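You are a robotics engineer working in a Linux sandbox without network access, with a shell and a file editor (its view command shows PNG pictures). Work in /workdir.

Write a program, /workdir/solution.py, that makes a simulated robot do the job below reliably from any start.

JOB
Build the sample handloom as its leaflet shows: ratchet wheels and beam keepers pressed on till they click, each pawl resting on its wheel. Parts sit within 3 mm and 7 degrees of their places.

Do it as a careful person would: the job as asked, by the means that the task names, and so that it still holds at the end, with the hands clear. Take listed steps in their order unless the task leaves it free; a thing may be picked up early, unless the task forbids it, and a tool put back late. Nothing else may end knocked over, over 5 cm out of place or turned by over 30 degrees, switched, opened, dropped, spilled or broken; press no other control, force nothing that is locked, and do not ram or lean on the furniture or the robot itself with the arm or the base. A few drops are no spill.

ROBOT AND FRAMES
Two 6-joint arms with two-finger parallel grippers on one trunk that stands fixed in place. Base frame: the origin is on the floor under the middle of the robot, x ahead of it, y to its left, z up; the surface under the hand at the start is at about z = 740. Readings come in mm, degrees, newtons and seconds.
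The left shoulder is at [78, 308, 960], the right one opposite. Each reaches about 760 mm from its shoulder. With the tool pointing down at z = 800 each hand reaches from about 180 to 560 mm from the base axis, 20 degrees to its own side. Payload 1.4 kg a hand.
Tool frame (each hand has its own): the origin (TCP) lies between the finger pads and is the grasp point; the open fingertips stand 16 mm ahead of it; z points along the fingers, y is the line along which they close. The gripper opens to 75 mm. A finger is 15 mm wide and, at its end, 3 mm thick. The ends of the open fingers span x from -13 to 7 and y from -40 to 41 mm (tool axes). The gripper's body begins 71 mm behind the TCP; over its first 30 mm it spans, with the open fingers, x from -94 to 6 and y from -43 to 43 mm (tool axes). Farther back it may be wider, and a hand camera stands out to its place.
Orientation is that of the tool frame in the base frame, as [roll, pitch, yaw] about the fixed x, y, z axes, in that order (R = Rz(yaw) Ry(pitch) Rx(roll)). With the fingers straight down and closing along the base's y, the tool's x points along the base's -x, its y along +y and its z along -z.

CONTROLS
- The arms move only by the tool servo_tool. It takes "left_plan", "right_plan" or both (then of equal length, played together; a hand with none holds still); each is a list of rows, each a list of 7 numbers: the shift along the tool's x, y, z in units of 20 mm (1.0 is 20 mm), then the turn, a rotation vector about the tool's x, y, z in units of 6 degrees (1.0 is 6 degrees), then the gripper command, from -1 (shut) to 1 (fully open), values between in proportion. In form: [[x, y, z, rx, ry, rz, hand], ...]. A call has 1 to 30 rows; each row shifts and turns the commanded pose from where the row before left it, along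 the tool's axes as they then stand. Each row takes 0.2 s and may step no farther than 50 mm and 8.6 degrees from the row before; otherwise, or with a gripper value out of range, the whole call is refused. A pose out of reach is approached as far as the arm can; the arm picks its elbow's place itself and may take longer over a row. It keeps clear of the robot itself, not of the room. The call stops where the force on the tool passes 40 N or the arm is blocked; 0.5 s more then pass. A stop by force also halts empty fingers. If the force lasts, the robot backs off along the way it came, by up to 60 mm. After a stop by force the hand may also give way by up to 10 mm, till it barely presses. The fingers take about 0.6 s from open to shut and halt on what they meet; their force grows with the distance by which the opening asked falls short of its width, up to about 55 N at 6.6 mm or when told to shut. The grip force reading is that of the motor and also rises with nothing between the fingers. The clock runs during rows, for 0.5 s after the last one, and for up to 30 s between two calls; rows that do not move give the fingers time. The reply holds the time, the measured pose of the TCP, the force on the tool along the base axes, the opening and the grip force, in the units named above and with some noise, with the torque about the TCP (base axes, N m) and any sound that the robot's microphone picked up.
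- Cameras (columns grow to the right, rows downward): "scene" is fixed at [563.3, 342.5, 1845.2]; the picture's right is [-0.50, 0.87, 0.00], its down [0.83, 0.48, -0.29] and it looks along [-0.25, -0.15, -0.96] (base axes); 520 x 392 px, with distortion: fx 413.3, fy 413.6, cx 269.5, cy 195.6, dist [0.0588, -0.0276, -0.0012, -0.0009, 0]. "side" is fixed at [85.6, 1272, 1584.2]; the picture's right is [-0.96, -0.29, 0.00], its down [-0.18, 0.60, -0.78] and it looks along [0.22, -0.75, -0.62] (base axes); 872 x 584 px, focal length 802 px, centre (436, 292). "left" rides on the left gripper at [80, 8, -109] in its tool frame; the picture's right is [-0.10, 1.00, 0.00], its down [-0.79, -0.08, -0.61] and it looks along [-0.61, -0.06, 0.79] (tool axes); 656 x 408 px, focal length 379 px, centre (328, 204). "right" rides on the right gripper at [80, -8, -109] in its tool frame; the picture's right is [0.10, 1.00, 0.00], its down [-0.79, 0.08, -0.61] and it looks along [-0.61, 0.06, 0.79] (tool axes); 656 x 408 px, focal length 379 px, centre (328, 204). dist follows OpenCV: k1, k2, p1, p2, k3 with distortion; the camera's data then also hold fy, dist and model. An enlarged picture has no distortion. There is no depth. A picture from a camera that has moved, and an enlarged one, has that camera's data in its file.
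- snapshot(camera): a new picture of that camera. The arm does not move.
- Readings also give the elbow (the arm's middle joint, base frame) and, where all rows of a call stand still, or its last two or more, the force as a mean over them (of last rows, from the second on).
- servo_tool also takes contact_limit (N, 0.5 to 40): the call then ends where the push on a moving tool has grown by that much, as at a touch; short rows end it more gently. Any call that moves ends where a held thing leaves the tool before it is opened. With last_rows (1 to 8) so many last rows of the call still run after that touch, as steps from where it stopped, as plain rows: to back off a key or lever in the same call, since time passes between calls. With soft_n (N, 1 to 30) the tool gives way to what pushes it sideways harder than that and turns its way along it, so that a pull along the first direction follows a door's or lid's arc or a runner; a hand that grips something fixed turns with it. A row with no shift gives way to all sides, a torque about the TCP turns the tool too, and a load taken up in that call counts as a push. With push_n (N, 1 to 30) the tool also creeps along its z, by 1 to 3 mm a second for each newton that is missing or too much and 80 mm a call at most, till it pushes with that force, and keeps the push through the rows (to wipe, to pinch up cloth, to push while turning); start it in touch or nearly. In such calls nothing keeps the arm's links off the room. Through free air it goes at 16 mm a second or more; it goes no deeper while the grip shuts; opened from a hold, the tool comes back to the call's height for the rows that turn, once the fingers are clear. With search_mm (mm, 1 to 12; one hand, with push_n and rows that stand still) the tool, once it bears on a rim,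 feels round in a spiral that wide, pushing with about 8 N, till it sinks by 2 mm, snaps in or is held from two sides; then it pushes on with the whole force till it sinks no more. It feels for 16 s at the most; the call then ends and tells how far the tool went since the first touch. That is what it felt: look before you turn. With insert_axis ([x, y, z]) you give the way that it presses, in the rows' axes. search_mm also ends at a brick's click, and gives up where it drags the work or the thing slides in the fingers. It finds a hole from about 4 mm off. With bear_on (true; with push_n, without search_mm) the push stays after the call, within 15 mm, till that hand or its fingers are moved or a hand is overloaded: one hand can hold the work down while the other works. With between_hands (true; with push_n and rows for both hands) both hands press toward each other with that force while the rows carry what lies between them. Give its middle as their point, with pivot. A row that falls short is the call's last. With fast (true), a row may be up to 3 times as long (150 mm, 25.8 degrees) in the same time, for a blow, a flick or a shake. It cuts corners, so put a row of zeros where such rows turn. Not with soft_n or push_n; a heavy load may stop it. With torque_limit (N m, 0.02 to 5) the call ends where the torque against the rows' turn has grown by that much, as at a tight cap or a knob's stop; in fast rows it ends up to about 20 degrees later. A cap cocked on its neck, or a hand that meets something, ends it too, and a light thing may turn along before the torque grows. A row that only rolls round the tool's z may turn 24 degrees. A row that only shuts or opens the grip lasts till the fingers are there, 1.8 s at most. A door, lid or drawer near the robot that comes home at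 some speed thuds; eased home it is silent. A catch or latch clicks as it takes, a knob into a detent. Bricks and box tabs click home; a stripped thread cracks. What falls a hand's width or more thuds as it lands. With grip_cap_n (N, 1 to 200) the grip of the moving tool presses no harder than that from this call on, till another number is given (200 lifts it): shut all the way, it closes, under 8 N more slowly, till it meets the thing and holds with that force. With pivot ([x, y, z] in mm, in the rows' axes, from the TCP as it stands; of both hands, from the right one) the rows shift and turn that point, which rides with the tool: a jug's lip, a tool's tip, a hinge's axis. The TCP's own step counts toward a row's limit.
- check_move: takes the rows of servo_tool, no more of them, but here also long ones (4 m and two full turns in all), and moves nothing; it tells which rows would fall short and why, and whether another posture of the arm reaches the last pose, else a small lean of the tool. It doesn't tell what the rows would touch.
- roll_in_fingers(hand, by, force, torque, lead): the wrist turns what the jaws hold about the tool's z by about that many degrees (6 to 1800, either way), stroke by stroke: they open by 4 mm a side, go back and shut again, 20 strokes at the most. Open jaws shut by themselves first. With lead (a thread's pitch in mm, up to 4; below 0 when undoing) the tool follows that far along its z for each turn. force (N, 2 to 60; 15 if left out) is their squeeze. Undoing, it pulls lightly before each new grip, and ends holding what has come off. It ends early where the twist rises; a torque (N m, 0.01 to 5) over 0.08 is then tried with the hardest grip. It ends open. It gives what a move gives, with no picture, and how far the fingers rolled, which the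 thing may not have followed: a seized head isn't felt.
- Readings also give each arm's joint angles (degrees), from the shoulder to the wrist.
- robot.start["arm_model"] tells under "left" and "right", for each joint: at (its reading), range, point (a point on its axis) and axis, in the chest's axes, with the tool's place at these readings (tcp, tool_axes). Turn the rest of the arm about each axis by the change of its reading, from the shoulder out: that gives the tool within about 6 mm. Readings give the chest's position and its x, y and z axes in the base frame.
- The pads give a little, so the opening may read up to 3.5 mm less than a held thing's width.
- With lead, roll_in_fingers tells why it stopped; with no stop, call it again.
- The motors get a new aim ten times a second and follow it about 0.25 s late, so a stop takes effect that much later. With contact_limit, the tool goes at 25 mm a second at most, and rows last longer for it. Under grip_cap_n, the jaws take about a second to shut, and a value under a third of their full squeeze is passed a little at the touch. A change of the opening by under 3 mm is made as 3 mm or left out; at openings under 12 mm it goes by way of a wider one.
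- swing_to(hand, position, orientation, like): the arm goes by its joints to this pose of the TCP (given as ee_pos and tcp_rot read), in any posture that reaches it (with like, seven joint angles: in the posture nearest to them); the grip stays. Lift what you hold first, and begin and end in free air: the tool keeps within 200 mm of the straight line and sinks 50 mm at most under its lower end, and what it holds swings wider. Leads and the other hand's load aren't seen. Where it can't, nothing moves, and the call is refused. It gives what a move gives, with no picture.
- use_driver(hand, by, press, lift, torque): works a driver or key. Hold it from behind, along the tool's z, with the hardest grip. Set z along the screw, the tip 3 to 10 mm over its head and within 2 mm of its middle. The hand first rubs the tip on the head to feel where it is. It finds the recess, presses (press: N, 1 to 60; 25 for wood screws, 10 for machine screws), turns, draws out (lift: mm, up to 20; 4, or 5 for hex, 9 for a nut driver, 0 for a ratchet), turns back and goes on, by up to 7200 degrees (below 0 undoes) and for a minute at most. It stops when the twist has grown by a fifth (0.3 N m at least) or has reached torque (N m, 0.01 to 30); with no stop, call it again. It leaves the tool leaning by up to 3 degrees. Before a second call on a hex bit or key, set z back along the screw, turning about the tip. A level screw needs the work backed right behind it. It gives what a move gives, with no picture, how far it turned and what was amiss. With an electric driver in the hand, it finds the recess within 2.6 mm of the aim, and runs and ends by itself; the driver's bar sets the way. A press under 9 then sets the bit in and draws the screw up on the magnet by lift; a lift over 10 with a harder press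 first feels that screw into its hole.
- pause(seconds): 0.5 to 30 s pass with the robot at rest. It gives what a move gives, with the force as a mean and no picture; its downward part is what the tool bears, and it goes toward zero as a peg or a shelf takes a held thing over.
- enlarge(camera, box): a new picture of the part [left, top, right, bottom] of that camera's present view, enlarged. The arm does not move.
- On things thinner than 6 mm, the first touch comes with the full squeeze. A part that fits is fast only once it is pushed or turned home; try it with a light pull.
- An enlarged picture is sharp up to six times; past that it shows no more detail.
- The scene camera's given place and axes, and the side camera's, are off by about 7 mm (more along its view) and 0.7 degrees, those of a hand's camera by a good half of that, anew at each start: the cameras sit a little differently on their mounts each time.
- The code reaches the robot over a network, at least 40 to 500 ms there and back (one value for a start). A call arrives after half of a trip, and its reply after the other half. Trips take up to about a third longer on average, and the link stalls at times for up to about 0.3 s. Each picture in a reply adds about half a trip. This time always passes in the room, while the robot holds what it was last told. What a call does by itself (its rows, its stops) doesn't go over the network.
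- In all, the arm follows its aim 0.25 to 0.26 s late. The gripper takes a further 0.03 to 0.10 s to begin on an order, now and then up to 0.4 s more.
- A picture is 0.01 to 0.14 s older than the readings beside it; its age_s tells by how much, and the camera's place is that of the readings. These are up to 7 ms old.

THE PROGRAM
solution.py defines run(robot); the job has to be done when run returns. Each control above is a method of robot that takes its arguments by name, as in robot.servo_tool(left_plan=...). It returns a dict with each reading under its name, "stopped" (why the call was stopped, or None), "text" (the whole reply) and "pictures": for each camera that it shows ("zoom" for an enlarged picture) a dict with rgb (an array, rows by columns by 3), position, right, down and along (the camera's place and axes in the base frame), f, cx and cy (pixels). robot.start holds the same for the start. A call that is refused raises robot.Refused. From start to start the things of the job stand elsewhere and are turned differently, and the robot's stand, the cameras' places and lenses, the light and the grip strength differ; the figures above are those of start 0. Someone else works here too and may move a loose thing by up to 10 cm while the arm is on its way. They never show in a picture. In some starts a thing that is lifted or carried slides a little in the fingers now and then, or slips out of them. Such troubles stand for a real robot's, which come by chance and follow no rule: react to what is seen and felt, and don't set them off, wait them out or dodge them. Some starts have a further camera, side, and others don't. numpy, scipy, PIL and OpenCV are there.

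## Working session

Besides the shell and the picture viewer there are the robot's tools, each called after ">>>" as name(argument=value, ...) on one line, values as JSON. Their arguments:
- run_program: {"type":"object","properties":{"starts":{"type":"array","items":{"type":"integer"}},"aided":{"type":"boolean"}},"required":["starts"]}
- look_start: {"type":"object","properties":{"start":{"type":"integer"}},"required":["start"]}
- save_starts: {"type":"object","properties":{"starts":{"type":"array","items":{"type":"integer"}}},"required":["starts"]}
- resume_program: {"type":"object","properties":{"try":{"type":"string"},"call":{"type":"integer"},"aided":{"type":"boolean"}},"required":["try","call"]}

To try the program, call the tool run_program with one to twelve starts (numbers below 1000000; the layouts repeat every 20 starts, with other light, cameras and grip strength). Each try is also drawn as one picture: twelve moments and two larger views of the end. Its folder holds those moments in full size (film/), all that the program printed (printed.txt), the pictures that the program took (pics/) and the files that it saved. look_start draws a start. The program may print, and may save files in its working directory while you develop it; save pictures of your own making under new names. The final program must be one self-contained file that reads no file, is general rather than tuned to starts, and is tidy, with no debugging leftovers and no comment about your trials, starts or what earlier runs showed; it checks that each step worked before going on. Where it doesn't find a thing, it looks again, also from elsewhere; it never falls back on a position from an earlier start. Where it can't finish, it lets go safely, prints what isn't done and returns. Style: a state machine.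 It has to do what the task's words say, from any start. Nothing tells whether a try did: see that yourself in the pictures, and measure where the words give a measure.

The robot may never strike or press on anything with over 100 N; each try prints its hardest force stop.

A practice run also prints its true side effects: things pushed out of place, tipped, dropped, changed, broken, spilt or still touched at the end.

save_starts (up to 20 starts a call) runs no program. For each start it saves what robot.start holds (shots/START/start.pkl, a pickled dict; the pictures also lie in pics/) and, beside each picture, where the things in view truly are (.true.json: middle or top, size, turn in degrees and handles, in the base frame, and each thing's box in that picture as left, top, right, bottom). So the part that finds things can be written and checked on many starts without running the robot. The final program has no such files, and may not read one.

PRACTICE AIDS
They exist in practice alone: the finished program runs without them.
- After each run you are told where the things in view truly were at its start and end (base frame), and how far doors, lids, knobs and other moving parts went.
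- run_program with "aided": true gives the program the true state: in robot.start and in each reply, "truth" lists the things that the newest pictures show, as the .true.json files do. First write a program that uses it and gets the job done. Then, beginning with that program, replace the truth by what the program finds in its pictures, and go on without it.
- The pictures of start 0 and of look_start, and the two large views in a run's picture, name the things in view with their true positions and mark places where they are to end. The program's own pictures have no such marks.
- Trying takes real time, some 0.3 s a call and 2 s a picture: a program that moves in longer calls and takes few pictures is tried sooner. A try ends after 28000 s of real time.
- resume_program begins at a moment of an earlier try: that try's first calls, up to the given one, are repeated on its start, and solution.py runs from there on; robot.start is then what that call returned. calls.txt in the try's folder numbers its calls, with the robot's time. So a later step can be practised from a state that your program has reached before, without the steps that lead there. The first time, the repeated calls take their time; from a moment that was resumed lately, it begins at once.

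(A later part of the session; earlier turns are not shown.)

```bash
cd /workdir && sed -n 1,300p src/h_build.py
```

```text
# ---------------------------------------------------------------- putting a part in

class Insertion:
    """Leads the part in an arm's hand to its seat. Places are told as U, V and the way left to go.

    The arm is too soft to hit a narrow guide at once. So the part lands leaning and a little aside, with its low
    edge over the opening, and is swept across under a light press till that edge meets the guide's wall."""

    LIGHT, FIRM, PUSH = 3.5, 8.0, 4.5
    HOVER, ASTRAY, ATTEMPTS = 8.0, 8.0, 8

    def __init__(self, world, arm, fitting, seat):
        self.world, self.arm, self.fitting, self.seat, self.part = world, arm, fitting, seat, arm.load
        self.nose = fitting.nose * fitting.way @ seat[:3, :3]
        self.guides = [t for t, T in world.built.items() if gaps(self.part.shape, t.shape, (inv(T) @ seat)[None])[0] < 1.5]
        self.signs, self.steep, self.leaning, self.shift = np.ones(2), 1.0, np.zeros(2, bool), np.zeros(3)

    @property
    def seated(self):
        return shifted(self.world.base.T @ self.seat, self.shift)

    @property
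    def frame(self):
        way = self.fitting.way
        return pose(apply(self.seated, self.nose), self.world.base.T[:3, :3] @ np.column_stack([X, np.cross(X, way), -way]))

    @property
    def spot(self):
        return -self.fitting.aside * self.signs * self.leaning

    def tool(self, across, left):
        """The tool's pose for the part at a place, with its present lean."""
        u, v = np.radians(self.fitting.slant * self.signs * self.leaning * self.steep)
        return self.frame @ pose((*across, left), rot((-v, u, 0))) @ inv(self.frame) @ self.seated @ inv(self.arm.grip)

    def where(self, tool=None):
        return apply(inv(self.frame) @ (self.arm.tool if tool is None else tool) @ self.arm.grip, self.nose)

    def compliance(self):
        axes = self.frame[:3, :3]
        return axes.T @ self.arm.compliance(apply(self.frame, self.where())) @ axes

    def lead(self, across, left):
        self.arm.slide(self.tool(across, left), step=2.5)

    def bear(self, press, push=(0, 0), across=None):
        """Presses the part along its way and pushes it across, in newtons."""
        at = self.where()
        across = at[:2] if across is None else across
        self.arm.bear(self.tool(across, at[2]), [(apply(self.frame, at), self.frame[:3, :3] @ (*push, -press))])

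    def leans(self):
        """The ways of leaning the part, as signs and steepness, the roomiest first."""
        fitting, mover, options = self.fitting, self.world.mover(self.arm), []
        self.leaning = np.ones(2, bool)
        for steep, *signs in itertools.product((1.0, 0.5), *[(-1, 1) if slant > 0 else (-1,) for slant in fitting.slant]):
            self.signs, self.steep = np.array(signs), steep
            qs = self.arm.joints(np.array([self.tool(self.spot * share, fitting.entry + 5) for share in (0, 1)]))
            if np.isfinite(strain(qs)).all():
                options.append(((strain(qs) + cramped(mover.room(qs, 8.0) + 3)).sum() - 7 * steep, signs, steep))
        if not options:
            raise Setback('there is no room to lean the part')
        return [(np.array(signs), steep) for cost, signs, steep in sorted(options) if cost <= min(options)[0] + 3]

    def measure(self):
        """Looks how the part and its guides stand to each other."""
        world, mouth = self.world, apply(self.frame, (0, 0, self.fitting.entry))
        if world.look(self.arm, starts=32, close=self.part, slack=2.5).support[self.part] < 0.4:
            raise Setback(f'the {self.part.name} is not in the fingers as it was')
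        shifts = [apply(t.T @ inv(world.base.T @ world.built[t]), mouth) - mouth for t in self.guides]
        self.shift = np.mean(shifts or [np.zeros(3)], 0)

    def hover(self):
        """Brings the part before its guide as the cameras see it."""
        self.leaning, left = np.ones(2, bool), self.fitting.entry + self.HOVER
        self.arm.settle(self.tool(self.spot, left + 3), 2.0)
        self.measure()
        self.arm.settle(self.tool(self.spot, left), 1.5)

    def descend(self, press, free=False):
        """Moves the part on till it stalls under a press, and tells how far it has to go.

        While it is free it is steered. Against a stop, that would drag it sideways, so there it is pressed."""
        fitting, at, aim = self.fitting, self.where(), self.where(self.arm.aimed)
        start, across, left, stalls = at[2], aim[:2], aim[2], 0
        while at[2] > -3 and stalls < 2:
            self.leaning &= at[2] > fitting.levels - 4
            if free:
                across = self.spot + np.clip(across + 0.6 * (self.spot - at[:2]) - self.spot, -3, 3)
                left -= np.clip(min(abs(left - level) for level in (*fitting.rims, fitting.short)) / 2, 2.5, 12)
                self.lead(across, left)
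                at = self.where()
                free = at[2] - left < (3 if at[2] < fitting.entry + 2 else 6)
            else:
                if at[2] < start - 5:
                    press = self.FIRM if at[2] < min(fitting.rims) - 4 else self.LIGHT
                self.bear(press)
                before, at = at, self.where()
                across, left, free = at[:2], at[2] - 0.5, at[2] < before[2] - 2.5
                stalls = 0 if at[2] < before[2] - 0.8 else stalls + 1
        return at[2]

    def sweep(self, axis, sign, beyond):
        """Pushes the part across till it sinks or stays at least so far beyond its middle, and sets it upright."""
        way, softness, give = np.eye(2)[axis] * sign, self.compliance()[axis, axis], self.fitting.give[axis]
        start, trail = self.where(), [-np.inf] * 2
        for offset in np.arange(1, 16) * max(3.5, 0.5 * softness):
            self.bear(self.LIGHT, offset / softness * way, start[:2])
            at = self.where()
            trail.append(at[:2] @ way)
            stays = trail[-1] > beyond + give and trail[-1] - trail[-3] < 1.0
            hard = offset - (trail[-1] - start[:2] @ way) > self.PUSH * softness
            if at[2] < start[2] - 3.5 or stays or hard or trail[-1] > self.ASTRAY + give - 3:
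                break
        self.bear(self.LIGHT + 1.5, 0.8 * way)
        self.leaning[axis] = False
        self.bear(self.LIGHT + 1.5, 0.8 * way)

    def attempt(self):
        """Lands the part and sweeps it over each rim that stops it. Tells whether it got home."""
        fitting = self.fitting
        queues = {rim: [(axes[k:], sign, beyond) for sign, beyond in ((1, 0.5), (-1, -1), (1, 2.5)) for k in range(len(axes))]
                  for rim, axes in fitting.rims.items()}
        self.hover()
        left = self.descend(self.LIGHT, free=True)
        while (np.abs(self.where()[:2]) < self.ASTRAY + fitting.give).all():
            if left < (5 if fitting.clicks else 2.5):
                return True
            rim = min(queues, key=lambda level: abs(level - left))
            if not queues[rim] or left > rim + 9:
                break
            axes, sign, beyond = queues[rim].pop(0)
            self.leaning[list(axes)] = sign > 0 and left > rim - 2.5
            self.sweep(axes[0], sign * self.signs[axes[0]], beyond)
            left = self.descend(self.FIRM)
        return False

    def back_off(self):
        self.bear(0)
        self.lead(self.where()[:2], self.fitting.entry + self.HOVER)

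    def go_home(self):
        for self.signs, self.steep in itertools.islice(itertools.cycle(self.leans()), self.ATTEMPTS):
            if self.attempt():
                return
            self.back_off()
        raise Setback(f'the {self.part.name} does not go in')

    def ease(self):
        """Takes the strain off the arm, so that it does not spring when the fingers open."""
        self.leaning[:] = False
        self.bear(2, across=self.where()[:2] * (self.fitting.give == 0))


class Threading(Insertion):
    """Leads a wheel or a pawl onto its pin, till the inner finger meets the loom.

    The loom's frame rocks away by some mm under the lightest push, so only the cameras tell how far the part is on."""

    ROCK = 7.0

    def attempt(self):
        self.hover()
        self.shift = self.shift - self.ROCK * self.frame[:3, 2]
        self.descend(self.LIGHT, free=True)
        self.measure()
        if np.abs(self.where()[:2]).max() > self.ASTRAY:
            return False
        self.sweep(V, self.signs[V], 0.5)
        for press in (3, 4, 5, 6, 7, 7):
            self.bear(press)
        self.measure()
        at = self.where()
        return at[2] < self.fitting.short and np.linalg.norm(at[:2]) < self.ASTRAY

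    def ease(self):
        self.bear(0)


class Laying(Insertion):
    """Lays the shuttle into its notches. Nothing guides it along its length, so it is set right by sight."""

    def ease(self):
        self.leaning[:] = False
        self.bear(0)
        self.arm.settle(self.tool((0, 0), 3), 1.5, tries=1)
        self.measure()
        self.arm.settle(self.tool((0, 0), 2.5), 1.0, tries=2)
        self.lead(self.where(self.arm.aimed)[:2], -1.5)


class Press:
    """Presses a keeper home with the tips of the shut fingers. Points and turns are in the base's frame."""

    OPENING, MOST = 0.0, 27

    def __init__(self, world, seat):
        self.world, self.foothold, options = world, self.aim_at(seat), []
        for self.arm, self.R in itertools.product(world.arms, self.stances()):
            tool = self.tool(self.foothold, self.OPENING)
            qs = self.arm.joints(np.array([shifted(tool, 8 * Z), tool @ pose(-Planner.BACK * Z)]))
            if np.isfinite(strain(qs)).all():
                aims = np.array([self.arm.strained(tool, self.pushes(tool, force)) for force in (0, self.MOST)])
                cost = strain(np.clip([*qs, aims[1]], LOWEST + 1, HIGHEST - 1)).mean() + np.abs(aims[1] - qs[0]).max() / 8
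                options.append((cost + 8 * (1 + self.R[2, 2]), self.arm, self.R, qs, aims))
        options = [(cost + cramped(min(*Mover(arm, world.things, self.OPENING).room(qs, 8.0),
                                       *Mover.guard(arm, aims, self.OPENING) + 8)), arm, R)
                   for cost, arm, R, qs, aims in sorted(options, key=lambda option: option[0])[:60]]
        cost, self.arm, self.R = min(options, key=lambda option: option[0], default=(np.inf, None, None))
        if not np.isfinite(cost):
            raise Setback('there is no room to press the part home')

    @staticmethod
    def aim_at(seat):
        return seat[:3, 3] + 13 * Z

    @staticmethod
    def stances():
        return [turn(Y, a) @ turn(X, b) @ turn(Z, yaw) @ DOWN
                for a in range(-40, 41, 20) for b in range(-40, 41, 20) for yaw in range(0, 360, 45)]

    def tip(self, opening):
        """The point of the tool that bears down."""
        return TIP - np.clip(60 * self.R[2] * (1, 1, 0), (-5.5, -2, 0), (5.5, 2, 0))

    def tool(self, point, opening):
        return self.world.base.T @ pose(point - self.R @ self.tip(opening), self.R)

    def pushes(self, tool, force):
        return [(apply(tool, self.tip(self.arm.opening)), -force * Z)]

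    def where(self):
        return apply(inv(self.world.base.T) @ self.arm.tool, self.tip(self.arm.opening))

    def anchor(self):
        return np.r_[self.foothold[:2], self.where()[2]]

    def bear(self, force):
        tool = self.tool(self.anchor(), self.arm.opening)
        self.arm.bear(tool, self.pushes(tool, force))

    def land(self):
        arm, world = self.arm, self.world
        if not world.other(arm).watching:
            world.park(world.other(arm))
        arm.jaws(self.OPENING)
        world.reach(arm, self.tool(self.foothold, self.OPENING) @ pose(-30 * Z))
        world.look(arm, starts=24)
        arm.settle(self.tool(self.foothold + 8 * Z, self.OPENING))
        arm.slide(self.tool(self.foothold - 3 * Z, self.OPENING), step=2.0)

    def step(self, force):
        """Presses with a force, and tells whether the fingers are still where they belong."""
        self.bear(force)
        return self.where()[2] > self.foothold[2] - 14

    def leave(self):
        self.arm.slide(self.arm.aimed @ pose(-Planner.BACK * Z), step=5.0)

    def run(self):
        """Presses ever harder till the part clicks, and tells whether it did."""
        self.land()
        self.arm.clicked = False
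        for force in range(3, self.MOST + 1, 2):
            if not self.step(force) or self.arm.clicked:
                break
        for force in np.arange(force - 6, -6, -6).clip(0):
            self.bear(force)
        self.leave()
        return self.arm.clicked


class Clamp(Press):
    """Presses a wheel home: one fingertip leans on the beam's core, and the other one squeezes the wheel on.

    The beam lies loose, so it is that fingertip's friction that holds it against the push, and its load keeps the
    loom from sliding."""

    OPENING = 62.0

    @staticmethod
    def aim_at(seat):
        return np.array([seat[0, 3], -65, 55.6])

    @staticmethod
    def stances():
        return [turn(Y, lean) @ turn(X, 11) @ turn(Z, yaw) @ DOWN for lean in range(-40, 41, 10) for yaw in (0, 180)]

    def tip(self, opening):
        return TIP + np.sign(self.R[1, 1]) * opening / 2 * Y

    def pushes(self, tool, force):
        inner = self.tip(self.arm.opening)
        return [(apply(tool, inner), -(force + 7) * Z), (apply(tool, inner * (1, -1, 1)), force * self.world.base.T[:3, 1])]

    def anchor(self):
        return np.r_[self.foothold[0], self.where()[1:]]

    def land(self):
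        super().land()
```

```bash
cd /workdir && sed -n 301,641p src/h_build.py
```

```text
        for opening in (54, 47, 42):
            self.bear(0)
            self.arm.jaws(opening)

    def step(self, force):
        self.bear(force)
        self.arm.jaws(0, squeeze=2 + 0.7 * force)
        return self.arm.opening > 24

    def leave(self):
        """Opened wide, the inner finger would push the beam out of the wheel again."""
        self.arm.jaws(self.arm.opening + 3, squeeze=3)
        super().leave()


def haul(world, goal):
    """Draws the base along the table to about a pose, by one of its ledges."""
    base, kind = world.base, kind_of('base')
    things = [t for t in world.things if t is not base]
    costs = np.array([kind.costs + sum(working(arm, things, T @ kind.tools, kind.openings, Planner.LIFT * Z) for T in (base.T, goal))
                      for arm in world.arms])
    if not np.isfinite(costs.min()):
        raise Setback('there is no way to take hold of the base')
    side, k = np.unravel_index(costs.argmin(), costs.shape)
    arm, tool, opening = world.arms[side], kind.tools[k], kind.openings[k]
    world.reach(arm, base.T @ tool @ pose(-Planner.BACK * Z))
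    world.look(arm, starts=24)
    if not arm.seize(base.T @ tool, opening, kind.widths[k]):
        raise Setback('the fingers missed the base')
    grip, way, pull = inv(arm.tool) @ base.T, unit(goal[:3, 3] - base.T[:3, 3]), 1
    for T in line(arm.tool, goal @ inv(grip), 10.0):
        for pull in range(pull, 11):
            arm.bear(T, [(T[:3, 3], pull * way + 1.5 * Z)])
            if (T[:3, 3] - arm.tool[:3, 3]) @ way < 4:
                break
    arm.relax()
    moved = arm.tool @ grip
    base.T = flat(*moved[:2, 3], base.T[2, 3], heading(moved))
    arm.let_go(opening)
    world.park(arm)
    for holder in world.holders:
        world.refit(holder)


# ---------------------------------------------------------------- the job

class Builder:
    """The state machine: each state does one thing, checks it, and returns the next state or raises a Setback."""

    PATIENCE, HOPELESS, MARGIN = 8, 1000.0, 15 * X

    def __init__(self, robot):
        self.world, self.steps = World(robot), leaflet_steps()
        self.place, self.legs, self.holding, self.insertion = None, [], None, None
        self.setbacks, self.misses, self.rested, self.hauls, self.inspections = 0, [], None, 0, 0

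    def run(self, state):
        while state:
            try:
                state = state()
            except (Setback, self.world.robot.Refused) as setback:
                print(f'Setback: {setback}.')
                self.setbacks += 1
                state = self.recover if self.setbacks <= self.PATIENCE else self.give_up
                if self.setbacks > self.PATIENCE + 2:
                    break
        undone = [place.kind for place in self.places if not place.done]
        print('Not done: ' + ', '.join(undone) + '.' if undone else 'The loom is built.')

    @property
    def places(self):
        return [place for step in self.steps for place in step]

    @property
    def part(self):
        return self.place.part

    @property
    def held(self):
        """The leg by which the part is in a hand, if it is."""
        if self.holding and self.holding.arm.load:
            self.holding.tool = inv(self.holding.arm.grip)
            return self.holding
        return None

    def planner(self):
        return Planner(self.world.arms, self.world.things, self.part, self.place, self.world.base.T, self.setbacks)

    def rise(self):
        for arm in self.world.arms:
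            self.world.travel(arm, np.r_[arm.q[0], arm.parked[1:5], arm.q[5]])
            self.world.park(arm)
        return self.survey

    def survey(self):
        self.world.survey()
        return self.calibrate

    def calibrate(self):
        for arm in self.world.arms:
            self.world.calibrate(arm)
            self.world.park(arm)
        return self.lay_out

    def effort(self, base, whole=True):
        """What it would cost to build the loom with the base at a pose: the whole work, or just putting the parts in."""
        things, total = [Thing(t.name, t.shape, base if t.name == 'base' else t.T) for t in self.world.things], 0.0
        loose = list(things)
        for place in itertools.takewhile(lambda _: whole or total < self.HOPELESS, self.places):
            part = loose.pop([t.name for t in loose].index(place.kind))
            planner = Planner(self.world.arms, things, part, place, base)
            total += min(planner.plan()[0] if whole else np.min(list(planner.last_costs.values())), self.HOPELESS)
            part.T = base @ place.home
        return total

    def lay_out(self):
        """The base is alike both ways round, so the pinned side goes where the hands work best."""
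        base = self.world.base
        effort, base.T = min(((self.effort(T), T) for T in base.T @ kind_of('base').alike), key=lambda option: option[0])
        if not self.hauls:
            effort += self.effort(shifted(base.T, self.MARGIN), whole=False)
        return self.choose if effort < self.HOPELESS or self.hauls > 2 else self.draw_near

    def draw_near(self):
        """Moves the base to where the hands can work all round it. The trays tell how near the table surely reaches."""
        world, base, options = self.world, self.world.base, []
        trays = [t for t in world.holders if t is not base]
        edge = min(apply(t.T, t.shape.corners)[:, 0].min() for t in trays)
        for nearer, turned in itertools.product(range(25, 151, 25), (-15, 0, 15)):
            goals = [shifted(base.T @ spun(Z, turned), (-nearer, aside, 0)) for aside in (0, 12, -12, 25, -25)]
            rooms = [Obstacles(trays).room([(base.shape, line(base.T, goal, 20.0))], 8.0).min() for goal in goals]
            goal = goals[np.argmax(rooms)]
            overhang = max(edge - apply(goal, base.shape.corners)[:, 0].min(), 0)
            if max(rooms) > 3 and overhang < 110:
                effort = min(self.effort(shifted(T, self.MARGIN), whole=False) for T in goal @ kind_of('base').alike)
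                options.append((effort + overhang / 25 + nearer / 80 + abs(turned) / 15, goal))
        cost, goal = min(options, key=lambda option: option[0], default=(np.inf, None))
        if cost > self.HOPELESS:
            return self.choose
        self.hauls += 1
        haul(world, goal)
        return self.lay_out

    def choose(self):
        place = next((p for p in self.places if not p.done), None)
        if not place:
            return self.inspect
        self.place, self.setbacks, self.misses, self.rested = place, 0, [], None
        place.part = next(t for t in self.world.named(place.kind) if t not in self.world.built)
        return self.plan

    def plan(self):
        held = self.held
        _, self.legs = self.planner().plan(held)
        if not self.legs:
            raise Setback(f'there is no way to bring the {self.part.name} to its place')
        if not held:
            return self.spot
        return {Leg.PLACE: self.carry, Leg.PASS: self.offer, Leg.PUT_DOWN: self.put_down}[self.legs[0].ending]

    def spot(self):
        """Brings the open hand before the part and looks where exactly that is."""
        world, leg, part, offered = self.world, self.legs[0], self.part, self.held
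        arm, before = leg.arm, leg.tool @ pose(-Planner.BACK * Z)
        if not offered:
            world.park(world.other(arm))
        arm.jaws(OPEN if world.mover(arm, OPEN).room([arm.joints(part.T @ before)])[0] > 5 else leg.opening)
        world.reach(arm, part.T @ before)
        for _ in range(3):
            middle = apply(part.T, part.shape.middle)
            play = Freedom([part], middle, 1.0, 2) if offered else Freedom([part], middle, (2.5, 2.5, 0.7), (1, 1, 3))
            if world.look(arm, [part], [play], 24).support[part] < 0.6:
                raise Setback(f'the {part.name} is not where it was')
            if apart(arm.tool, part.T @ before)[0] < 4:
                return self.grasp
            arm.settle(part.T @ before, 2.0)
        raise Setback(f'the hand does not get to the {part.name}')

    def grasp(self):
        leg, part, giving = self.legs[0], self.part, self.held
        arm = leg.arm
        if not arm.seize(part.T @ leg.tool, leg.opening, leg.width):
            raise Setback(f'the fingers missed the {part.name}')
        if not giving:
            self.rested = Thing(part.name, part.shape, part.T, part.holder)
        self.holding = leg
        arm.take(part, inv(leg.tool))
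        if giving:
            giving.arm.let_go(giving.opening)
        else:
            arm.slide(shifted(arm.aimed, Planner.LIFT * Z), step=8.0)
        arm.carry()
        return self.weigh

    def weigh(self):
        """Looks how the part sits in the fingers. If that can't be made out, it is put back."""
        arm = self.holding.arm
        for slack in (2.0, 7.0):
            if self.world.look(arm, starts=48, slack=slack).support[self.part] > 0.45:
                return self.plan
            arm.grip = arm.flush
        self.setbacks += 1
        self.legs = [self.held.until(self.rested.T, Leg.PUT_DOWN)]
        return self.put_down

    def offer(self):
        leg = self.legs.pop(0)
        self.world.reach(leg.arm, leg.end @ leg.tool)
        self.world.look(leg.arm)
        return self.spot

    def put_down(self):
        world, leg, part = self.world, self.legs[0], self.part
        arm = leg.arm
        world.park(world.other(arm))
        world.reach(arm, shifted(leg.end, Planner.LIFT * Z) @ leg.tool)
        world.look(arm)
        arm.settle(shifted(leg.end, 8 * Z) @ inv(arm.grip))
        arm.slide(shifted(arm.aimed, -14 * Z), step=3.0)
        arm.slide(shifted(arm.tool, -2 * Z), step=5.0)
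        arm.let_go(leg.opening)
        part.holder = world.holder_under(part)
        return self.plan if self.setbacks <= self.PATIENCE else self.finish

    def carry(self):
        world, arm = self.world, self.legs[0].arm
        fitting, end = self.place.fitting, self.legs[0].end
        manner = {'wheel': Threading, 'pawl': Threading, 'shuttle': Laying}.get(self.part.name, Insertion)
        insertion = manner(world, arm, fitting, inv(world.base.T) @ end)
        world.park(world.other(arm))
        world.reach(arm, insertion.tool((0, 0), fitting.entry + Planner.STAND_OFF))
        world.look(arm, starts=24)
        sought = [self.part, Thing(self.part.name, self.part.shape, end), *(insertion.guides or [world.base])]
        world.watch(world.other(arm), apply(insertion.frame, (0, 0, fitting.entry)), sought, (arm.tool @ arm.mount)[:3, 3])
        self.insertion = insertion
        return self.insert

    def insert(self):
        insertion = self.insertion
        insertion.arm.clicked = False
        insertion.go_home()
        insertion.ease()
        return self.release

    def release(self):
        leg, seat, self.insertion = self.legs.pop(0), self.insertion.seat, None
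        self.world.build_in(self.part, self.place.settling @ seat)
        leg.arm.let_go(leg.opening)
        return self.press if self.place.fitting.clicks and not leg.arm.clicked else self.check

    def press(self):
        for _ in range(2):
            if (Clamp if self.part.name == 'wheel' else Press)(self.world, self.world.built[self.part]).run():
                return self.check
        raise Setback(f'the {self.part.name} does not click')

    def sits(self, place, arm):
        """Looks, and if in doubt from elsewhere again, whether a part sits in its place.

        A part that has clicked home may lie hidden under others."""
        world, part = self.world, place.part
        for again in (False, True):
            if again:
                arm = world.show(apply(world.base.T, place.home[:3, 3]), part) or arm
            play = Freedom([part], part.T[:3, 3], 1.5 + 0.015 * (part.shape.high - part.shape.low), 2, part.T[:3, :3])
            fit = world.look(arm, [part], [play], 32, close=part)
            if fit.support[part] > 0.5 and fit.count[part] > 25 and place.holds(inv(world.base.T) @ part.T):
                return True
        return fit.count[part] <= 25 and place.fitting.clicks

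    def check(self):
        arm = min(self.world.arms, key=lambda arm: apart(arm.tool, self.part.T)[0])
        if not self.sits(self.place, arm):
            raise Setback(f'the {self.part.name} is not in its place')
        self.place.done = True
        return self.choose

    def inspect(self):
        """Looks whether the parts that sit loosest are still in their places."""
        self.inspections += 1
        for self.place in self.steps[-2] + self.steps[-1]:
            if not self.sits(self.place, self.world.nearest(self.world.base.T[:3, 3])):
                self.place.done, self.setbacks, self.misses, self.rested = False, 0, [], None
                return self.search if self.inspections < 4 else self.finish
        return self.finish

    def withdraw(self, arm):
        """Takes the strain off an arm, and draws it and its load back from whatever they touch."""
        arm.relax()
        if not arm.load and arm.opening > arm.asked + 3:
            arm.jaws(arm.opening + 8)
        for _ in range(2):
            if self.world.mover(arm).room([arm.q])[0] < 6:
                out = self.insertion.frame[:3, 2] if self.insertion else Z
                with contextlib.suppress(Setback):
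                    arm.slide(shifted(arm.aimed, 40 * (out if arm.load else -arm.tool[:3, 2])), step=8.0)

    def recover(self):
        """Frees both hands after a setback, and takes the job up again from what is found."""
        for arm in sorted(self.world.arms, key=lambda arm: bool(arm.load)):
            self.withdraw(arm)
        self.insertion = None
        return self.rise if not self.place else self.weigh if self.held else self.search

    def search(self):
        """Finds the trays, the base and the part anew."""
        world, part = self.world, self.part
        world.built.pop(part, None)
        if self.rested and apart(part.T, self.rested.T)[0] < Planner.LIFT + 30:
            part.T, part.holder = self.rested.T, self.rested.holder
        for arm in world.arms:
            world.park(arm)
        for holder in world.holders:
            world.refit(holder)
        self.rested = None
        if not Search(world, part, self.misses).run():
            raise Setback(f'the {part.name} is not to be found')
        self.misses.append(apply(part.T, part.shape.middle))
        part.holder, seat = world.holder_under(part), inv(world.base.T) @ part.T
        if not self.place.holds(seat):
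            return self.plan
        world.build_in(part, min(self.place.home @ kind_of(part.name).alike, key=lambda T: apart(T, seat)[1]))
        return self.press if self.place.fitting.clicks else self.check

    def give_up(self):
        for arm in self.world.arms:
            self.withdraw(arm)
        if not self.held:
            return self.finish
        self.legs = [self.planner().anywhere(self.held)]
        return self.put_down

    def finish(self):
        for arm in self.world.arms:
            self.world.park(arm)
        return None


def run(robot):
    builder = Builder(robot)
    builder.run(builder.rise)
```

```bash
cd /workdir && cat src/d_arm.py && cat dev/mk.py && cat dev/debug.py
```

```text
# ---------------------------------------------------------------- the arms

OPEN = 75.0
TIP = np.array([0, 0, 16.0])
WRIST = np.array([-44, 0, -166.3])
DOWN = np.diag([-1.0, 1, -1])
UPPER_ARM, FOREARM, WRIST_DROP = np.array([0, 0, 264.0]), np.array([-60, 0, 245.0]), np.array([0, 0, 74.0])
STIFFNESS = np.array([80, 80, 80, 12, 10, 10]) * 1000.0
LOWEST, HIGHEST = np.array([-120, -85, 22, -87, -85, -116]), np.array([120, 115, 170, 87, 85, 116])


def finger_shape(s):
    """In the tool's axes, with the pad on the plane y = 0."""
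    def cut(back, thick):
        return [(x, s * y, 15.8 - back) for x in (6.1, -5.5 - 0.84 * back) for y in (0.04 * back - 0.4, thick)]
    cuts = [cut(0, 2.3), cut(28, 7.0), cut(52, 17.1), cut(72, 25.6)]
    lines = [(cuts[0][0], cuts[0][1]), (cuts[0][1], cuts[1][1]), (cuts[1][1], cuts[2][1]), (cut(8, 0)[2], cuts[2][2])]
    solids = [Solid(a + b, GREY, seen=False) for a, b in ((cuts[0], cuts[1]), (cuts[1], cuts[3]))]
    return Shape(solids + [box((-94, 6), (0, s * 26), (-71, -54), GREY, seen=False)],
                 lines=lines, spacing=1.5, fringe=1.0)


def robot_shape(solids, berth=8.0):
    return Shape(solids, fringe=4.0, berth=berth, spacing=6)


FINGERS = mirrored(finger_shape)
PALM = robot_shape([box((-94, 6), (-43, 43), (-86, -60), ANY)], berth=3.0)
HAND = robot_shape([rod((-44, 0, 0), Z, (-200, -86), 30, ANY), box((-100, -70), (-22, 22), (-125, -86), ANY),
                    box((-14, 75), (-12, 12), (-131, -116), ANY), box((70, 106), (-22, 22), (-140, -103), ANY)], berth=6.0)
LINKS = [robot_shape([rod(ORIGIN, Z, (0, 295), 36, ANY)]),
         robot_shape([rod((-45, 0, 0), Z, (-30, 275), 44, ANY)]),
         robot_shape([box((-35, 35), (-40, 40), (-45, 32), ANY), rod((0, 0, -74), X, (20, 100), 34, ANY)])]
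TRUNK = Shape([box((-70, 160), (-440, 440), (810, 860), ANY)], spacing=8, berth=5.0)
SHOULDERS = robot_shape([rod((-15, 0, 0), Z, (860, 1500), 30, ANY)]
                        + mirrored(lambda s: rod((65, s * 300, 0), Z, (860, 1000), 55, ANY)))


def frames(q):
    """For rows of joint angles: the poses of upper arm, forearm, wrist and tool, from the arm's foot."""
    T = np.tile(np.eye(4), (4, len(q), 1, 1))
    swing = turns(Z, q[:, 0])
    R = [swing @ turns(Y, pitch) for pitch in (q[:, 1], q[:, 1:3].sum(1), q[:, 1:4].sum(1) - 180)]
    T[:, :, :3, :3] = R + [R[2] @ turns(X, q[:, 4]) @ turns(Z, q[:, 5]) @ DOWN]
    T[0, :, :3, 3] = swing @ (20 * X)
    for k, reach in enumerate((R[0] @ UPPER_ARM, R[1] @ FOREARM, -R[2] @ WRIST_DROP - T[3, :, :3, :3] @ WRIST)):
        T[k + 1, :, :3, 3] = T[k, :, :3, 3] + reach
    return T


def angles(T):
    """Joint angles for a stack of tool poses given from the arm's foot; nan where out of reach."""
    wrist = T[:, :3, 3] + T[:, :3, :3] @ WRIST
    swing = np.degrees(np.arctan2(wrist[:, 1], wrist[:, 0]))
    R = turns(Z, -swing) @ T[:, :3, :3] @ DOWN
    pitch, roll, spin = np.arctan2(R[:, 0, 2], R[:, 2, 2]), np.arcsin(-R[:, 1, 2].clip(-1, 1)), np.arctan2(*R[:, 1, :2].T)
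    out = np.hypot(wrist[:, 0], wrist[:, 1]) - 20 + WRIST_DROP[2] * np.sin(pitch)
    up = wrist[:, 2] + WRIST_DROP[2] * np.cos(pitch)
    a, b = UPPER_ARM[2], np.linalg.norm(FOREARM)
    cosine = (out ** 2 + up ** 2 - a * a - b * b) / (2 * a * b)
    bend = np.arccos(np.where(np.abs(cosine) < 1, cosine, np.nan))
    shoulder = np.arctan2(out, up) - np.arctan2(b * np.sin(bend), a + b * np.cos(bend))
    elbow = bend + math.atan2(-FOREARM[0], FOREARM[2])
    return np.column_stack([swing, np.degrees([shoulder, elbow, pitch + math.pi - shoulder - elbow, roll, spin]).T])


def strain(q):
    """Grows as joints near their stops; inf beyond them."""
    room = np.nan_to_num(np.minimum(q - LOWEST, HIGHEST - q), nan=-1)
    return np.where(room.min(-1) > 0, (np.maximum(1 - room / 22, 0) ** 2).sum(-1) * 4, np.inf)


def hand_pieces(tools, opening):
    """The two fingers, the palm and the rest of a hand, each with its poses for a stack of tool poses."""
    half = tools[:, :3, 1] * np.reshape(opening, (-1, 1)) / 2
    return [(FINGERS[0], shifted(tools, -half)), (FINGERS[1], shifted(tools, half)), (PALM, tools), (HAND, tools)]


def camera_pose(picture):
    u, _, vt = np.linalg.svd(np.array([picture['right'], picture['down'], picture['along']]).T)
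    return pose(picture['position'], u @ vt)


class Arm:
    """One arm. All poses are true ones: the readings are put right by what its camera has seen."""

    # Sigmas of the joints' offsets in degrees, and of the foot's shift in mm and its lean in degrees.
    DOUBT = np.array([1.5, 1.5, 1.5, 3, 3, 3, 10, 10, 6, 0.4, 0.4])

    def __init__(self, robot, name):
        self.robot, self.name, self.side = robot, name, 1 if name == 'left' else -1
        self.nominal, self.parked = pose((60, self.side * 300, 960)), np.array([self.side * 95.0, -15, 105, 60, 0, 0])
        self.errors, self.spread = np.zeros(11), np.diag(self.DOUBT ** 2)
        self.sightings, self.local = [], np.eye(4)
        self.load, self.grip, self.flush, self.width = None, None, None, 0.0
        self.asked, self.squeeze = OPEN, 200
        self.clicked = self.watching = False
        self.read(robot.start)
        self.aim = self.q
        self.mount = inv(self.tool) @ camera_pose(robot.start['pictures'][name])

    def read(self, reply):
        self.reply = reply
        R = Rotation.from_euler('xyz', reply[self.name + '_tcp_rot'], degrees=True).as_matrix()
        self.q = angles((inv(self.nominal) @ pose(reply[self.name + '_ee_pos'], R))[None])[0]
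        self.opening = reply[self.name + '_opening']
        self.force = np.array(reply[self.name + '_contact_force'])
        heard = str(reply.get('heard'))
        self.clicked = (self.clicked or 'snap' in heard or 'click' in heard) and 'pop' not in heard
        self.carry()

    def carry(self):
        if self.load:
            self.load.T = self.tool @ self.grip

    def foot(self, errors):
        return self.nominal @ pose(errors[6:9], rot(np.radians([errors[9], errors[10], 0])))

    def links(self, q):
        return self.local @ self.foot(self.errors) @ frames(np.atleast_2d(q) + self.errors[:6])

    def joints(self, T):
        """The readings at which the tool stands at a pose, or at each of a stack of poses."""
        q = angles((inv(self.local @ self.foot(self.errors)) @ T).reshape(-1, 4, 4)) - self.errors[:6]
        return q.reshape(T.shape[:-2] + (6,))

    @property
    def tool(self):
        return self.links(self.q)[3, 0]

    @property
    def aimed(self):
        return self.links(self.aim)[3, 0]

    def pieces(self, q, opening):
        """The arm's shapes, each with its poses for the rows of q: the hand's first, the upper arm last."""
        links = self.links(q)
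        return hand_pieces(links[3], opening) + list(zip(LINKS, links))[::-1]

    def body(self, q=None, opening=None):
        pieces = self.pieces(self.q if q is None else q, self.opening if opening is None else opening)
        return [Thing(self.name + ' arm', shape, T[0]) for shape, T in pieces]

    def camera(self, q, errors):
        return self.foot(errors) @ frames(q[None] + errors[:6])[3, 0] @ self.mount

    def camera_doubt(self):
        """A root of the covariance of where the camera is, as a twist about the TCP."""
        here, pivot = inv(self.camera(self.q, self.errors)), self.tool[:3, 3]
        J = np.array([untwist(self.camera(self.q, self.errors + 0.1 * e) @ here, pivot) * 10 for e in np.eye(11)]).T
        return np.linalg.cholesky(J @ self.spread @ J.T + np.diag(np.r_[[1.5] * 3, [0.005] * 3] ** 2))

    def learn(self, seen, covariance):
        """Takes in one more true pose of the camera, and solves for the arm's errors anew."""
        noise = covariance + np.diag(np.r_[[0.8] * 3, [0.003] * 3] ** 2)
        self.sightings.append((self.q, seen, self.tool[:3, 3], np.linalg.inv(np.linalg.cholesky(noise))))

        def misses(errors):
            return np.concatenate([weight @ untwist(T @ inv(self.camera(q, errors)), pivot)
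                                   for q, T, pivot, weight in self.sightings] + [errors / self.DOUBT])
        best = least_squares(misses, self.errors, loss='soft_l1', f_scale=2.0, max_nfev=20)
        self.errors, self.spread = best.x, np.linalg.inv(best.jac.T @ best.jac)

    def play(self, qs):
        """Runs through rows of joint angles."""
        poses = frames(np.vstack([self.aim, qs]))[3]
        steps = np.linalg.inv(poses[:-1]) @ poses[1:]
        rows = np.column_stack([steps[:, :3, 3] / 20, np.degrees(rotvec(steps)) / 6,
                                np.full(len(steps), 2 * self.asked / OPEN - 1)])
        for first in range(0, len(rows), 30):
            plan = {self.name + '_plan': rows[first:first + 30].tolist()}
            self.read(self.robot.servo_tool(**plan, grip_cap_n=self.squeeze))
            if self.reply['stopped']:
                self.aim = self.q
                raise Setback(f'the {self.name} arm was stopped: {self.reply["stopped"]}')
        self.aim = qs[-1]

    def slide(self, goal, step=12.0):
        """Moves the aim straight to goal; against something that holds it, the tool stays behind and presses."""
        qs = self.joints(line(self.aimed, goal, step))
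        if not np.isfinite(qs).all():
            raise Setback('the way is out of reach')
        self.play(qs)

    def settle(self, goal, within=1.0, tries=4):
        """In free air: goes straight to goal, and trims away what the joints' friction leaves."""
        self.slide(goal)
        for _ in range(tries):
            distance, turned = apart(self.tool, goal)
            if distance < within and turned < 0.5 * within:
                break
            self.aim = self.joints(between(goal, self.tool, 0.7))
            self.slide(goal)

    def levers(self, point, q):
        """How a point that rides with the tool moves, in mm for a radian of each joint."""
        tools = self.links(np.vstack([q, q + np.eye(6)]))[3]
        return np.degrees(apply(tools[1:], apply(inv(tools[0]), [point]))[:, 0] - point)

    def compliance(self, point):
        """How far such a point gives way, in mm for each newton."""
        levers = self.levers(point, self.q)
        return levers.T / STIFFNESS @ levers

    def strained(self, tool, pushes):
        """The aim with which the soft joints, held at the pose tool, push with some forces, each at its point."""
        q = self.joints(tool)
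        if not np.isfinite(q).all():
            raise Setback('the way is out of reach')
        return q + sum(np.degrees(self.levers(point, q) @ force / STIFFNESS) for point, force in pushes)

    def bear(self, tool, pushes):
        goal = np.clip(self.strained(tool, pushes), LOWEST, HIGHEST)
        distance, turned = apart(self.aimed, self.links(goal)[3, 0])
        self.play(np.linspace(self.aim, goal, 2 + int(max(distance / 4, turned / 2)))[1:])

    def jaws(self, opening, squeeze=200):
        self.asked, self.squeeze = float(np.clip(opening, 0, OPEN)), squeeze
        self.play(np.tile(self.aim, (3 if squeeze == 200 else 6, 1)))

    def relax(self):
        """Takes the aim back to where the tool is, and forgets a load that is no longer between the fingers."""
        self.bear(self.tool, [])
        self.jaws(self.asked, self.squeeze)
        if self.opening < self.width - 4:
            self.load = None

    def seize(self, goal, opening, width):
        """Brings the fingers to a pose and shuts them. Tells whether they met something of that width."""
        self.jaws(opening)
        self.settle(goal @ pose(-18 * Z), 1.5)
        self.settle(goal)
        self.jaws(0)
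        return -5 < self.opening - width < 2.5

    def take(self, part, grip):
        self.load, self.grip, self.flush, self.width, part.holder = part, grip, grip, self.opening, None

    def let_go(self, opening):
        """Opens the fingers and draws them back."""
        self.load = None
        self.jaws(opening)
        self.slide(self.aimed @ pose(-45 * Z), step=8.0)
# mk.py [final] [resume=RUN:CALL] [stop=expr] [exp=file]
import sys,glob,re,base64,json,os,cv2
a=dict((x.split('=',1)+[1])[:2] for x in sys.argv[1:])
src='\n\n'.join(open(f).read().strip('\n')+'\n' for f in sorted(glob.glob('/workdir/src/*.py')))
if 'final' not in a:
    b=src[src.index('class Builder'):]
    states=sorted(set(re.findall(r'self\.(\w+)\b(?!\(|\.|\[)',' '.join(re.findall(r'return .*',b))))&set(re.findall(r'def (\w+)\(self\)',b))|{'rise','recover','give_up'}); states=[x for x in states if x not in('held','part','places')]
    head='\nSTATES=%r\nSTOP=%s\nEXPERIMENT=None\nRESUME=None\n'%(states,'lambda s,name:'+a['stop'] if 'stop' in a else None)
    if 'resume' in a:
        run,call=a['resume'].split(':'); d=glob.glob('/workdir/runs/%s*'%run)[0]
        f=sorted(glob.glob(d+'/state%04d_*.pk'%int(call.split('_')[0])),key=os.path.getmtime); f=[x for x in f if '_' not in call or x.endswith(call.split('_',1)[1]+'.pk')][0]
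        start=d.split('start')[-1]; cams={}
        for c in('scene','left','right'):
            g=[x for x in sorted(glob.glob('/workdir/runs/*_start%s/pics/000_%s.json'%(start,c)))][0]
            j=json.load(open(g)); j['rgb']=cv2.imread(g[:-4]+'png').shape; cams[c]=j
        head+='RESUME=%r\nCAMS=%r\n'%(base64.b64encode(open(f,'rb').read()),cams); print('resume',os.path.basename(d),os.path.basename(f))
    src+=head+open('/workdir/dev/debug.py').read()
    if 'exp' in a: src+='\n'+open(a['exp']).read()
compile(src,'s','exec'); open(a.get('out','/workdir/solution.py'),'w').write(src); print(len(src.split('\n')),'lines')

# ================================================================ DEV ONLY
import pickle, io, os, time, builtins, traceback, base64, zlib
np.set_printoptions(precision=1, suppress=True, linewidth=200)
_SH = dict(SHAPES); _SH.update(F0=FINGERS[0], F1=FINGERS[1], PALM=PALM, HAND=HAND, L0=LINKS[0], L1=LINKS[1], L2=LINKS[2], TRUNK=TRUNK, SHO=SHOULDERS)
_ID = {id(v): k for k, v in _SH.items()}
class D: n = 0; robot = None; t0 = time.time(); k = 0; builder = None; clock = 0; live = False; pic = 0
def log(*a):
    if not D.live: return builtins.print(*a)
    with open('log.txt', 'a') as f: builtins.print(D.n, *a, file=f)
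class _P(pickle.Pickler):
    def persistent_id(s, o):
        if id(o) in _ID: return 'S' + _ID[id(o)]
        if isinstance(o, Spy): return 'robot'
        if isinstance(o, type) and globals().get(o.__name__) is o: return 'C' + o.__name__
class _U(pickle.Unpickler):
    def persistent_load(s, k): return D.robot if k == 'robot' else _SH[k[1:]] if k[0] == 'S' else globals()[k[1:]]
View.screens = []
def dumps(o):
    b = io.BytesIO(); _P(b, 2).dump(o); return zlib.compress(b.getvalue())
def loads(b): return _U(io.BytesIO(zlib.decompress(b))).load()
def _slim(r): return {k: v for k, v in r.items() if k not in ('pictures', 'arm_model', 'truth')}
class Spy:
    def __init__(s, r): s.r = r; s.start = r.start; s.Refused = r.Refused; s.truth = r.start.get('truth')
    def __getattr__(s, name):
        f = getattr(s.r, name)
        def call(**kw):
            D.n += 1
            r = f(**kw)
            if r.get('truth'): s.truth = r['truth']
            if r.get('pictures'): D.pic = D.n; open('piclist.txt', 'a').write('%d\n' % D.n)
            D.clock = r.get('clock', D.clock)
            t = r.get('text', '')
            if r.get('stopped'): log('   STOPPED', r['stopped'])
            odd = [l for l in t.split('\n') if not l.startswith(('left_', 'right_', 'chest', 'left j', 'right j', 'clock'))]
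            if odd and name == 'servo_tool': log('   TEXT', odd, {k: v for k, v in r.items() if not k.startswith(('left', 'right', 'chest', 'clock', 'text', 'pictures', 'truth'))})
            with open('calls.pk', 'ab') as o: pickle.dump((D.n, name, kw, _slim(r)), o)
            return r
        return call
_read = Arm.read
def _read2(s, r): _read(s, _slim(r))
Arm.read = _read2
def overlay(fit, view, gamma=.7):
    im = np.ascontiguousarray((255 * (view.rgb[:, :, ::-1] / 255) ** gamma).astype(np.uint8))
    for m in fit.marks:
        if m.view is view:
            for p, t in zip(m.pixels, m.trust): cv2.circle(im, tuple(int(round(c * 16)) for c in p), 14, (0, 255, 0) if t > .55 else (0, 0, 255), -1, cv2.LINE_AA, 4)
    return im
_fit = Fit.__init__
def _fit2(s, views, things, scene, freedoms, *a, **k):
    before = {t: t.T for t in list(things) + list(views)}; t0 = time.time()
    _fit(s, views, things, scene, freedoms, *a, **k)
    D.fit = s
    if getattr(D, 'quiet', False): return
    def mv(t):
        p = apply(before[t], t.shape.middle) if isinstance(t, Thing) else before[t][:3, 3]
        d = untwist(t.T @ inv(before[t]), p); return '%s %.1f' % (d[:3], np.degrees(np.linalg.norm(d[3:])))
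    D.k += 1; own = [f.members[0] for f in freedoms if len(f.members) == 1 and f.basis.shape[1] == 6]
    log('   fit', D.k, 'sc %.0f' % s.score, 'cam', mv(views[0]), '|', ' | '.join('%s %.2f/%d %s' % (t.name, s.support[t], s.count[t], mv(t) if i < 2 or t in own else '') for i, t in enumerate([t for t in things if s.count[t] or t in own])), '%.1fs' % (time.time() - t0))
    if D.live:
        for i, v in enumerate(views[::-1][:3 if len(views) < 4 and D.n > 33 else 1]): cv2.imwrite('f%04d_%d.jpg' % (D.k, D.pic - i), overlay(s, v), [1, 80])
    D.fit = s
Fit.__init__ = _fit2
_play = Arm.play
def _play2(s, qs, **k):
    ok = _play(s, qs, **k)
    if D.live:
        with open('joints.pk', 'ab') as o: pickle.dump((D.n, s.name, np.array(qs), s.q, s.force, k), o)
    return ok
Arm.play = _play2
_look = World.look
def _look2(s, *a, **k):
    if D.live: open('look%04d.pk' % (D.n + 1), 'wb').write(dumps((s, a, k)))
    return _look(s, *a, **k)
World.look = _look2
def _wrap(name):
    f = getattr(Builder, name)
    def state(s, *a, **k):
        if D.live:
            open('state%04d_%s.pk' % (D.n, name), 'wb').write(dumps((s, name, D.n, D.k)))
            log('==', name, getattr(getattr(s, 'place', None), 'kind', ''), 'clock %.0f real %.0f' % (D.clock, time.time() - D.t0))
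            if STOP and STOP(s, name): raise KeyboardInterrupt
        try: return f(s, *a, **k)
        except Setback as e: log('   SETBACK', e); raise
        finally:
            if name == 'check' and s.part in s.world.built:
                w = s.world; log('   placed', *('%.1f' % v for v in apart(s.part.T, w.base.T @ w.built[s.part])))
                log('   play', ' '.join('%s%s' % (t.name[:4], (inv(w.base.T) @ t.T)[:3, 3] - T[:3, 3]) for t, T in w.built.items() if D.fit.count.get(t, 0) > 30))
    state.__name__ = name
    setattr(Builder, name, state)
import re as _re, inspect as _in
for _n in STATES: _wrap(_n)
def run(robot):
    D.robot = Spy(robot); D.live = True; D.t0 = time.time()
    try:
        if RESUME:
            b, name, D.n, D.k = loads(base64.b64decode(RESUME))
            D.robot.start = dict(robot.start, pictures={c: dict(p, rgb=np.zeros(p['rgb'], np.uint8)) for c, p in CAMS.items()})
            for old, new in zip(sum(b.steps, []), sum(leaflet_steps(), [])): old.fitting, old.T, old.home, old.settling = new.fitting, new.T, new.home, new.settling
            for p in b.places:
                if p.done and p.kind == 'pawl': b.world.built[p.part] = min(p.home @ kind_of('pawl').alike, key=lambda T: apart(T, b.world.built[p.part])[1])
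            for a in b.world.arms: a.__dict__.setdefault('squeeze', 200); a.__dict__.setdefault('width', a.opening)
            for k, v in dict(setbacks=0, misses=[], rested=None, inspections=0, hauls=0).items(): b.__dict__.setdefault(k, v)
            if 'holding' not in b.__dict__:
                b.holding = next((l for l in [*b.legs, b.giving] if l and l.arm.load), None)
                if name not in ('insert', 'release'): b.insertion = None
            if getattr(b, 'insertion', None) and b.place: b.insertion.fitting = b.place.fitting
        else:
            b, name = Builder(D.robot), 'rise'
        D.builder = b
        if EXPERIMENT: EXPERIMENT(b, name)
        else: b.run(getattr(b, name))
    except KeyboardInterrupt: log('stopped on purpose')
    except Exception: log(traceback.format_exc()); builtins.print(traceback.format_exc()[-100:])
    log('END clock %.0f real %.0f' % (D.clock, time.time() - D.t0))
def true_of(name,near):
    ts=[t for t in (D.robot.truth or []) if name in t['name']]
    return min(ts,key=lambda t:np.linalg.norm(np.array(t['centre'])-near)) if ts else None
def show(I,tag='',truth=False):
    a=I.arm; R=inv(I.frame)@a.tool@a.grip@inv(I.seated)@I.frame; t=''
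    if truth:
        a.robot.snapshot(camera=a.name); t=true_of(a.load.name.split()[-1],a.load.T[:3,3]); t=t and (t['centre'],t['foot_top_z'],t['yaw'],t['tilt'])
    log(tag,'at',I.where(),'tilt',np.degrees(rotvec(R)),'F',a.force@I.frame[:3,:3],t)
def extra(a): return [l for l in a.reply['text'].split('\n') if not l.startswith(('left_','right_','chest','left j','right j'))]

def _trace(name, cls=Insertion):
    f = getattr(cls, name)
    def g(s, *a, **k):
        r = f(s, *a, **k)
        if name == 'lead': show(s, '      L')
        elif name == 'bear': show(s, '      B%.0f%s' % (a[0], np.array(a[1]) if len(a) > 1 else ''))
        elif name == 'measure': show(s, '    measure shift %s' % s.shift)
        elif name == 'hover': show(s, '    hover %s' % s.signs)
        elif name == 'attempt': log('    ATTEMPT', s.part.name, r)
        return r
    setattr(cls, name, g)
for _n in ('lead', 'bear', 'hover', 'measure', 'attempt'): _trace(_n)
_trace('attempt', Threading)
_cb = Press.bear
def _cb2(s, f):
    _cb(s, f); a = s.arm
    log('      C%d' % f, 'tip', s.where() - s.foothold, 'open', a.opening, 'F', a.force @ s.world.base.T[:3, :3], 'off %.0f %.1f' % apart(a.tool, a.aimed), a.clicked)
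Press.bear = _cb2

def _tr(cls, name, fmt):
    f = getattr(cls, name)
    def g(s, *a, **k):
        r = f(s, *a, **k)
        if name == 'guesses': r = list(r)
        log('   ' + name.upper(), fmt(s, r, *a)); return r
    setattr(cls, name, g)
_tr(Search, 'guesses', lambda s, r, v, c: (c, ['%.2f %s' % (x, T[:3, 3]) for x, T in sorted(r, key=lambda g: -g[0])[:1]]))
_tr(Search, 'examine', lambda s, r, g: ('%.2f' % r[0], 'from', g[:3, 3], 'to', r[1][:3, 3], 'up', r[1][2, :3].round(2).tolist()))
_tr(Builder, 'effort', lambda s, r, T: '%s %.0f %.1f' % (T[:2, 3], heading(T), r))
_tr(Planner, 'plan', lambda s, r, *a: '%s %.1f %s' % (s.part.name, r[0], [(l.arm.name, l.ending) for l in r[1]]))

_ident = Search.identify
def _ident2(s, views, guess):
    live, D.live, quiet = D.live, False, getattr(D, 'quiet', False)
    if live:
        pack = [(dict(v.__dict__, rgb=None), cv2.imencode('.png', v.rgb.round().astype(np.uint8))[1]) for v in views]
        open('ident%04d.pk' % D.n, 'wb').write(dumps((s, pack, guess, D.robot.truth)))
    D.quiet = True; t0 = time.time()
    try:
        r = _ident(s, views, guess); keep = s.part.T; s.polish(views, r[1]); s.part.T = keep
    finally: D.live, D.quiet = live, quiet
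    if live:
        log('   ident %.0fs' % (time.time() - t0), [(int((m.trust > .55).sum()), len(m.trust)) for m in D.fit.marks])
        cv2.imwrite('z_id%04d.jpg' % D.n, np.hstack([cv2.resize(overlay(D.fit, v), (int(300 * v.size[0] / v.size[1]), 300)) for v in views]), [1, 80])
    return r
Search.identify = _ident2
```

```bash
cd /workdir && cat dev/sum.sh dev/lg.sh dev/ks.sh dev/x10.py; cat dev/envd.py | head -120
```

```text
#!/bin/bash
for d in /workdir/runs/$1_start*; do echo "-- ${d##*start}: $(grep -E 'ATTEMPT|placed|SETB|STOPP|Error' $d/log.txt | sed -E 's/ +/ /g; s/ATTEMPT //; s/(\.[0-9])[0-9]+/\1/g; s/ True/+/; s/ False/-/; s/^[0-9]+ placed/=/; s/ (side|beam)//' | cut -c1-90 | tr '\n' ';' | sed 's/;=/=/g' | cut -c1-${2:-700})"; done
#!/bin/bash
# lg.sh RUN FROMCALL [TOCALL] [width]
d=$(ls -d /workdir/runs/$1* | head -1); awk -v a=${2:-0} -v b=${3:-99999} '($1+0>=a && $1+0<=b) || $1!~/^[0-9]+$/' $d/log.txt | cut -c1-${4:-200}
for d in /workdir/runs/$1_start*; do echo "-- ${d##*start}"; grep -E "KEEPERS|EXAMINE|SETBACK|RESULT|Error|END|STOPP|== (draw|put_down|offer)" $d/log.txt | sed -E "s/ +/ /g; s/array//g; s/[(),']//g; s/\.[0-9]\]/]/g; s/\.[0-9] / /g" | cut -c1-110 | tail -${2:-12}; done
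def drive(b, st, until, most=3):
    while st and st.__name__ not in until:
        try: st = st()
        except Setback as e:
            b.setbacks += 1; st = b.recover
            if b.setbacks > most: return None
    return st
def EXPERIMENT(b, name):
    if not drive(b, b.rise, ('choose',)): return
    w = b.world; tray = w.named('fittings tray')[0]
    view = w.zoomed('scene', w.overhead, apply(tray.T, (0, -98, 30)), 280)
    fit = Fit([view], w.riders(tray), w.things + w.bodies(), [w.sliding(tray, 3, 1)], 24)
    log('KEEPERS', ['%.2f' % fit.support[k] for k in w.named('keeper')])
    k = min(w.named('keeper'), key=fit.support.get)
    if fit.support[k] > 0.62: return
    b.place = b.steps[3][3]; b.place.part = k; b.setbacks = 0
    st = drive(b, b.plan, ('carry',))
    log('RESULT', st and st.__name__, b.setbacks)
exec(open('/workdir/dev/env.py').read())
STATES=[];STOP=None
exec(compile(open('/workdir/dev/debug.py').read(),'debug','exec'))
def undist(p):
    Km=np.array([[p['f'],0,p['cx']-.5],[0,p.get('fy',p['f']),p['cy']-.5],[0,0,1]])
    q=dict(p); q['rgb']=cv2.undistort(p['rgb'],Km,np.array(p.get('dist',[0]*5)),None,K(p)); return q
def rundir(r): return glob.glob('/workdir/runs/%s*'%r)[0]
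class Replay:
    "hands back the recorded pictures from call n on"
    def __init__(s,run,n=0):
        s.d=rundir(run); s.n=n; s.start={'pictures':{c:loadpic(None,sorted(glob.glob('/workdir/runs/*_start%s/pics/000_%s.png'%(s.d.split('start')[-1],c)))[0]) for c in('scene','left','right')}}
    def _next(s):
        ns=[int(x) for x in open(s.d+'/piclist.txt')]; fs=sorted([f for f in glob.glob(s.d+'/pics/*.png') if not os.path.basename(f).startswith('000_')],key=lambda f:int(os.path.basename(f).split('_')[0]))
        i=[k for k,n in enumerate(ns) if n>s.n][0]; s.n=ns[i]; f=fs[i-len(ns)]
        return {'pictures':{f.split('_')[-1][:-4]:loadpic(None,f)}}
    def snapshot(s,**k): return s._next()
    def enlarge(s,**k): return s._next()
def state(run,n):
    D.robot=Replay(run,n); f=sorted(glob.glob(rundir(run)+'/state%04d_*.pk'%n),key=os.path.getmtime)[0]; return loads(open(f,'rb').read())[0]
def relook(run,n):
    D.robot=Replay(run,n-1); return loads(open(rundir(run)+'/look%04d.pk'%n,'rb').read())
def calls(run):
    out=[];f=open(rundir(run)+'/calls.pk','rb')
    try:
        while 1: out.append(pickle.load(f))
    except EOFError: return out
def stream(run,name):
    out=[];f=open(rundir(run)+'/'+name,'rb')
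    try:
        while 1: out.append(pickle.load(f))
    except EOFError: return out
```

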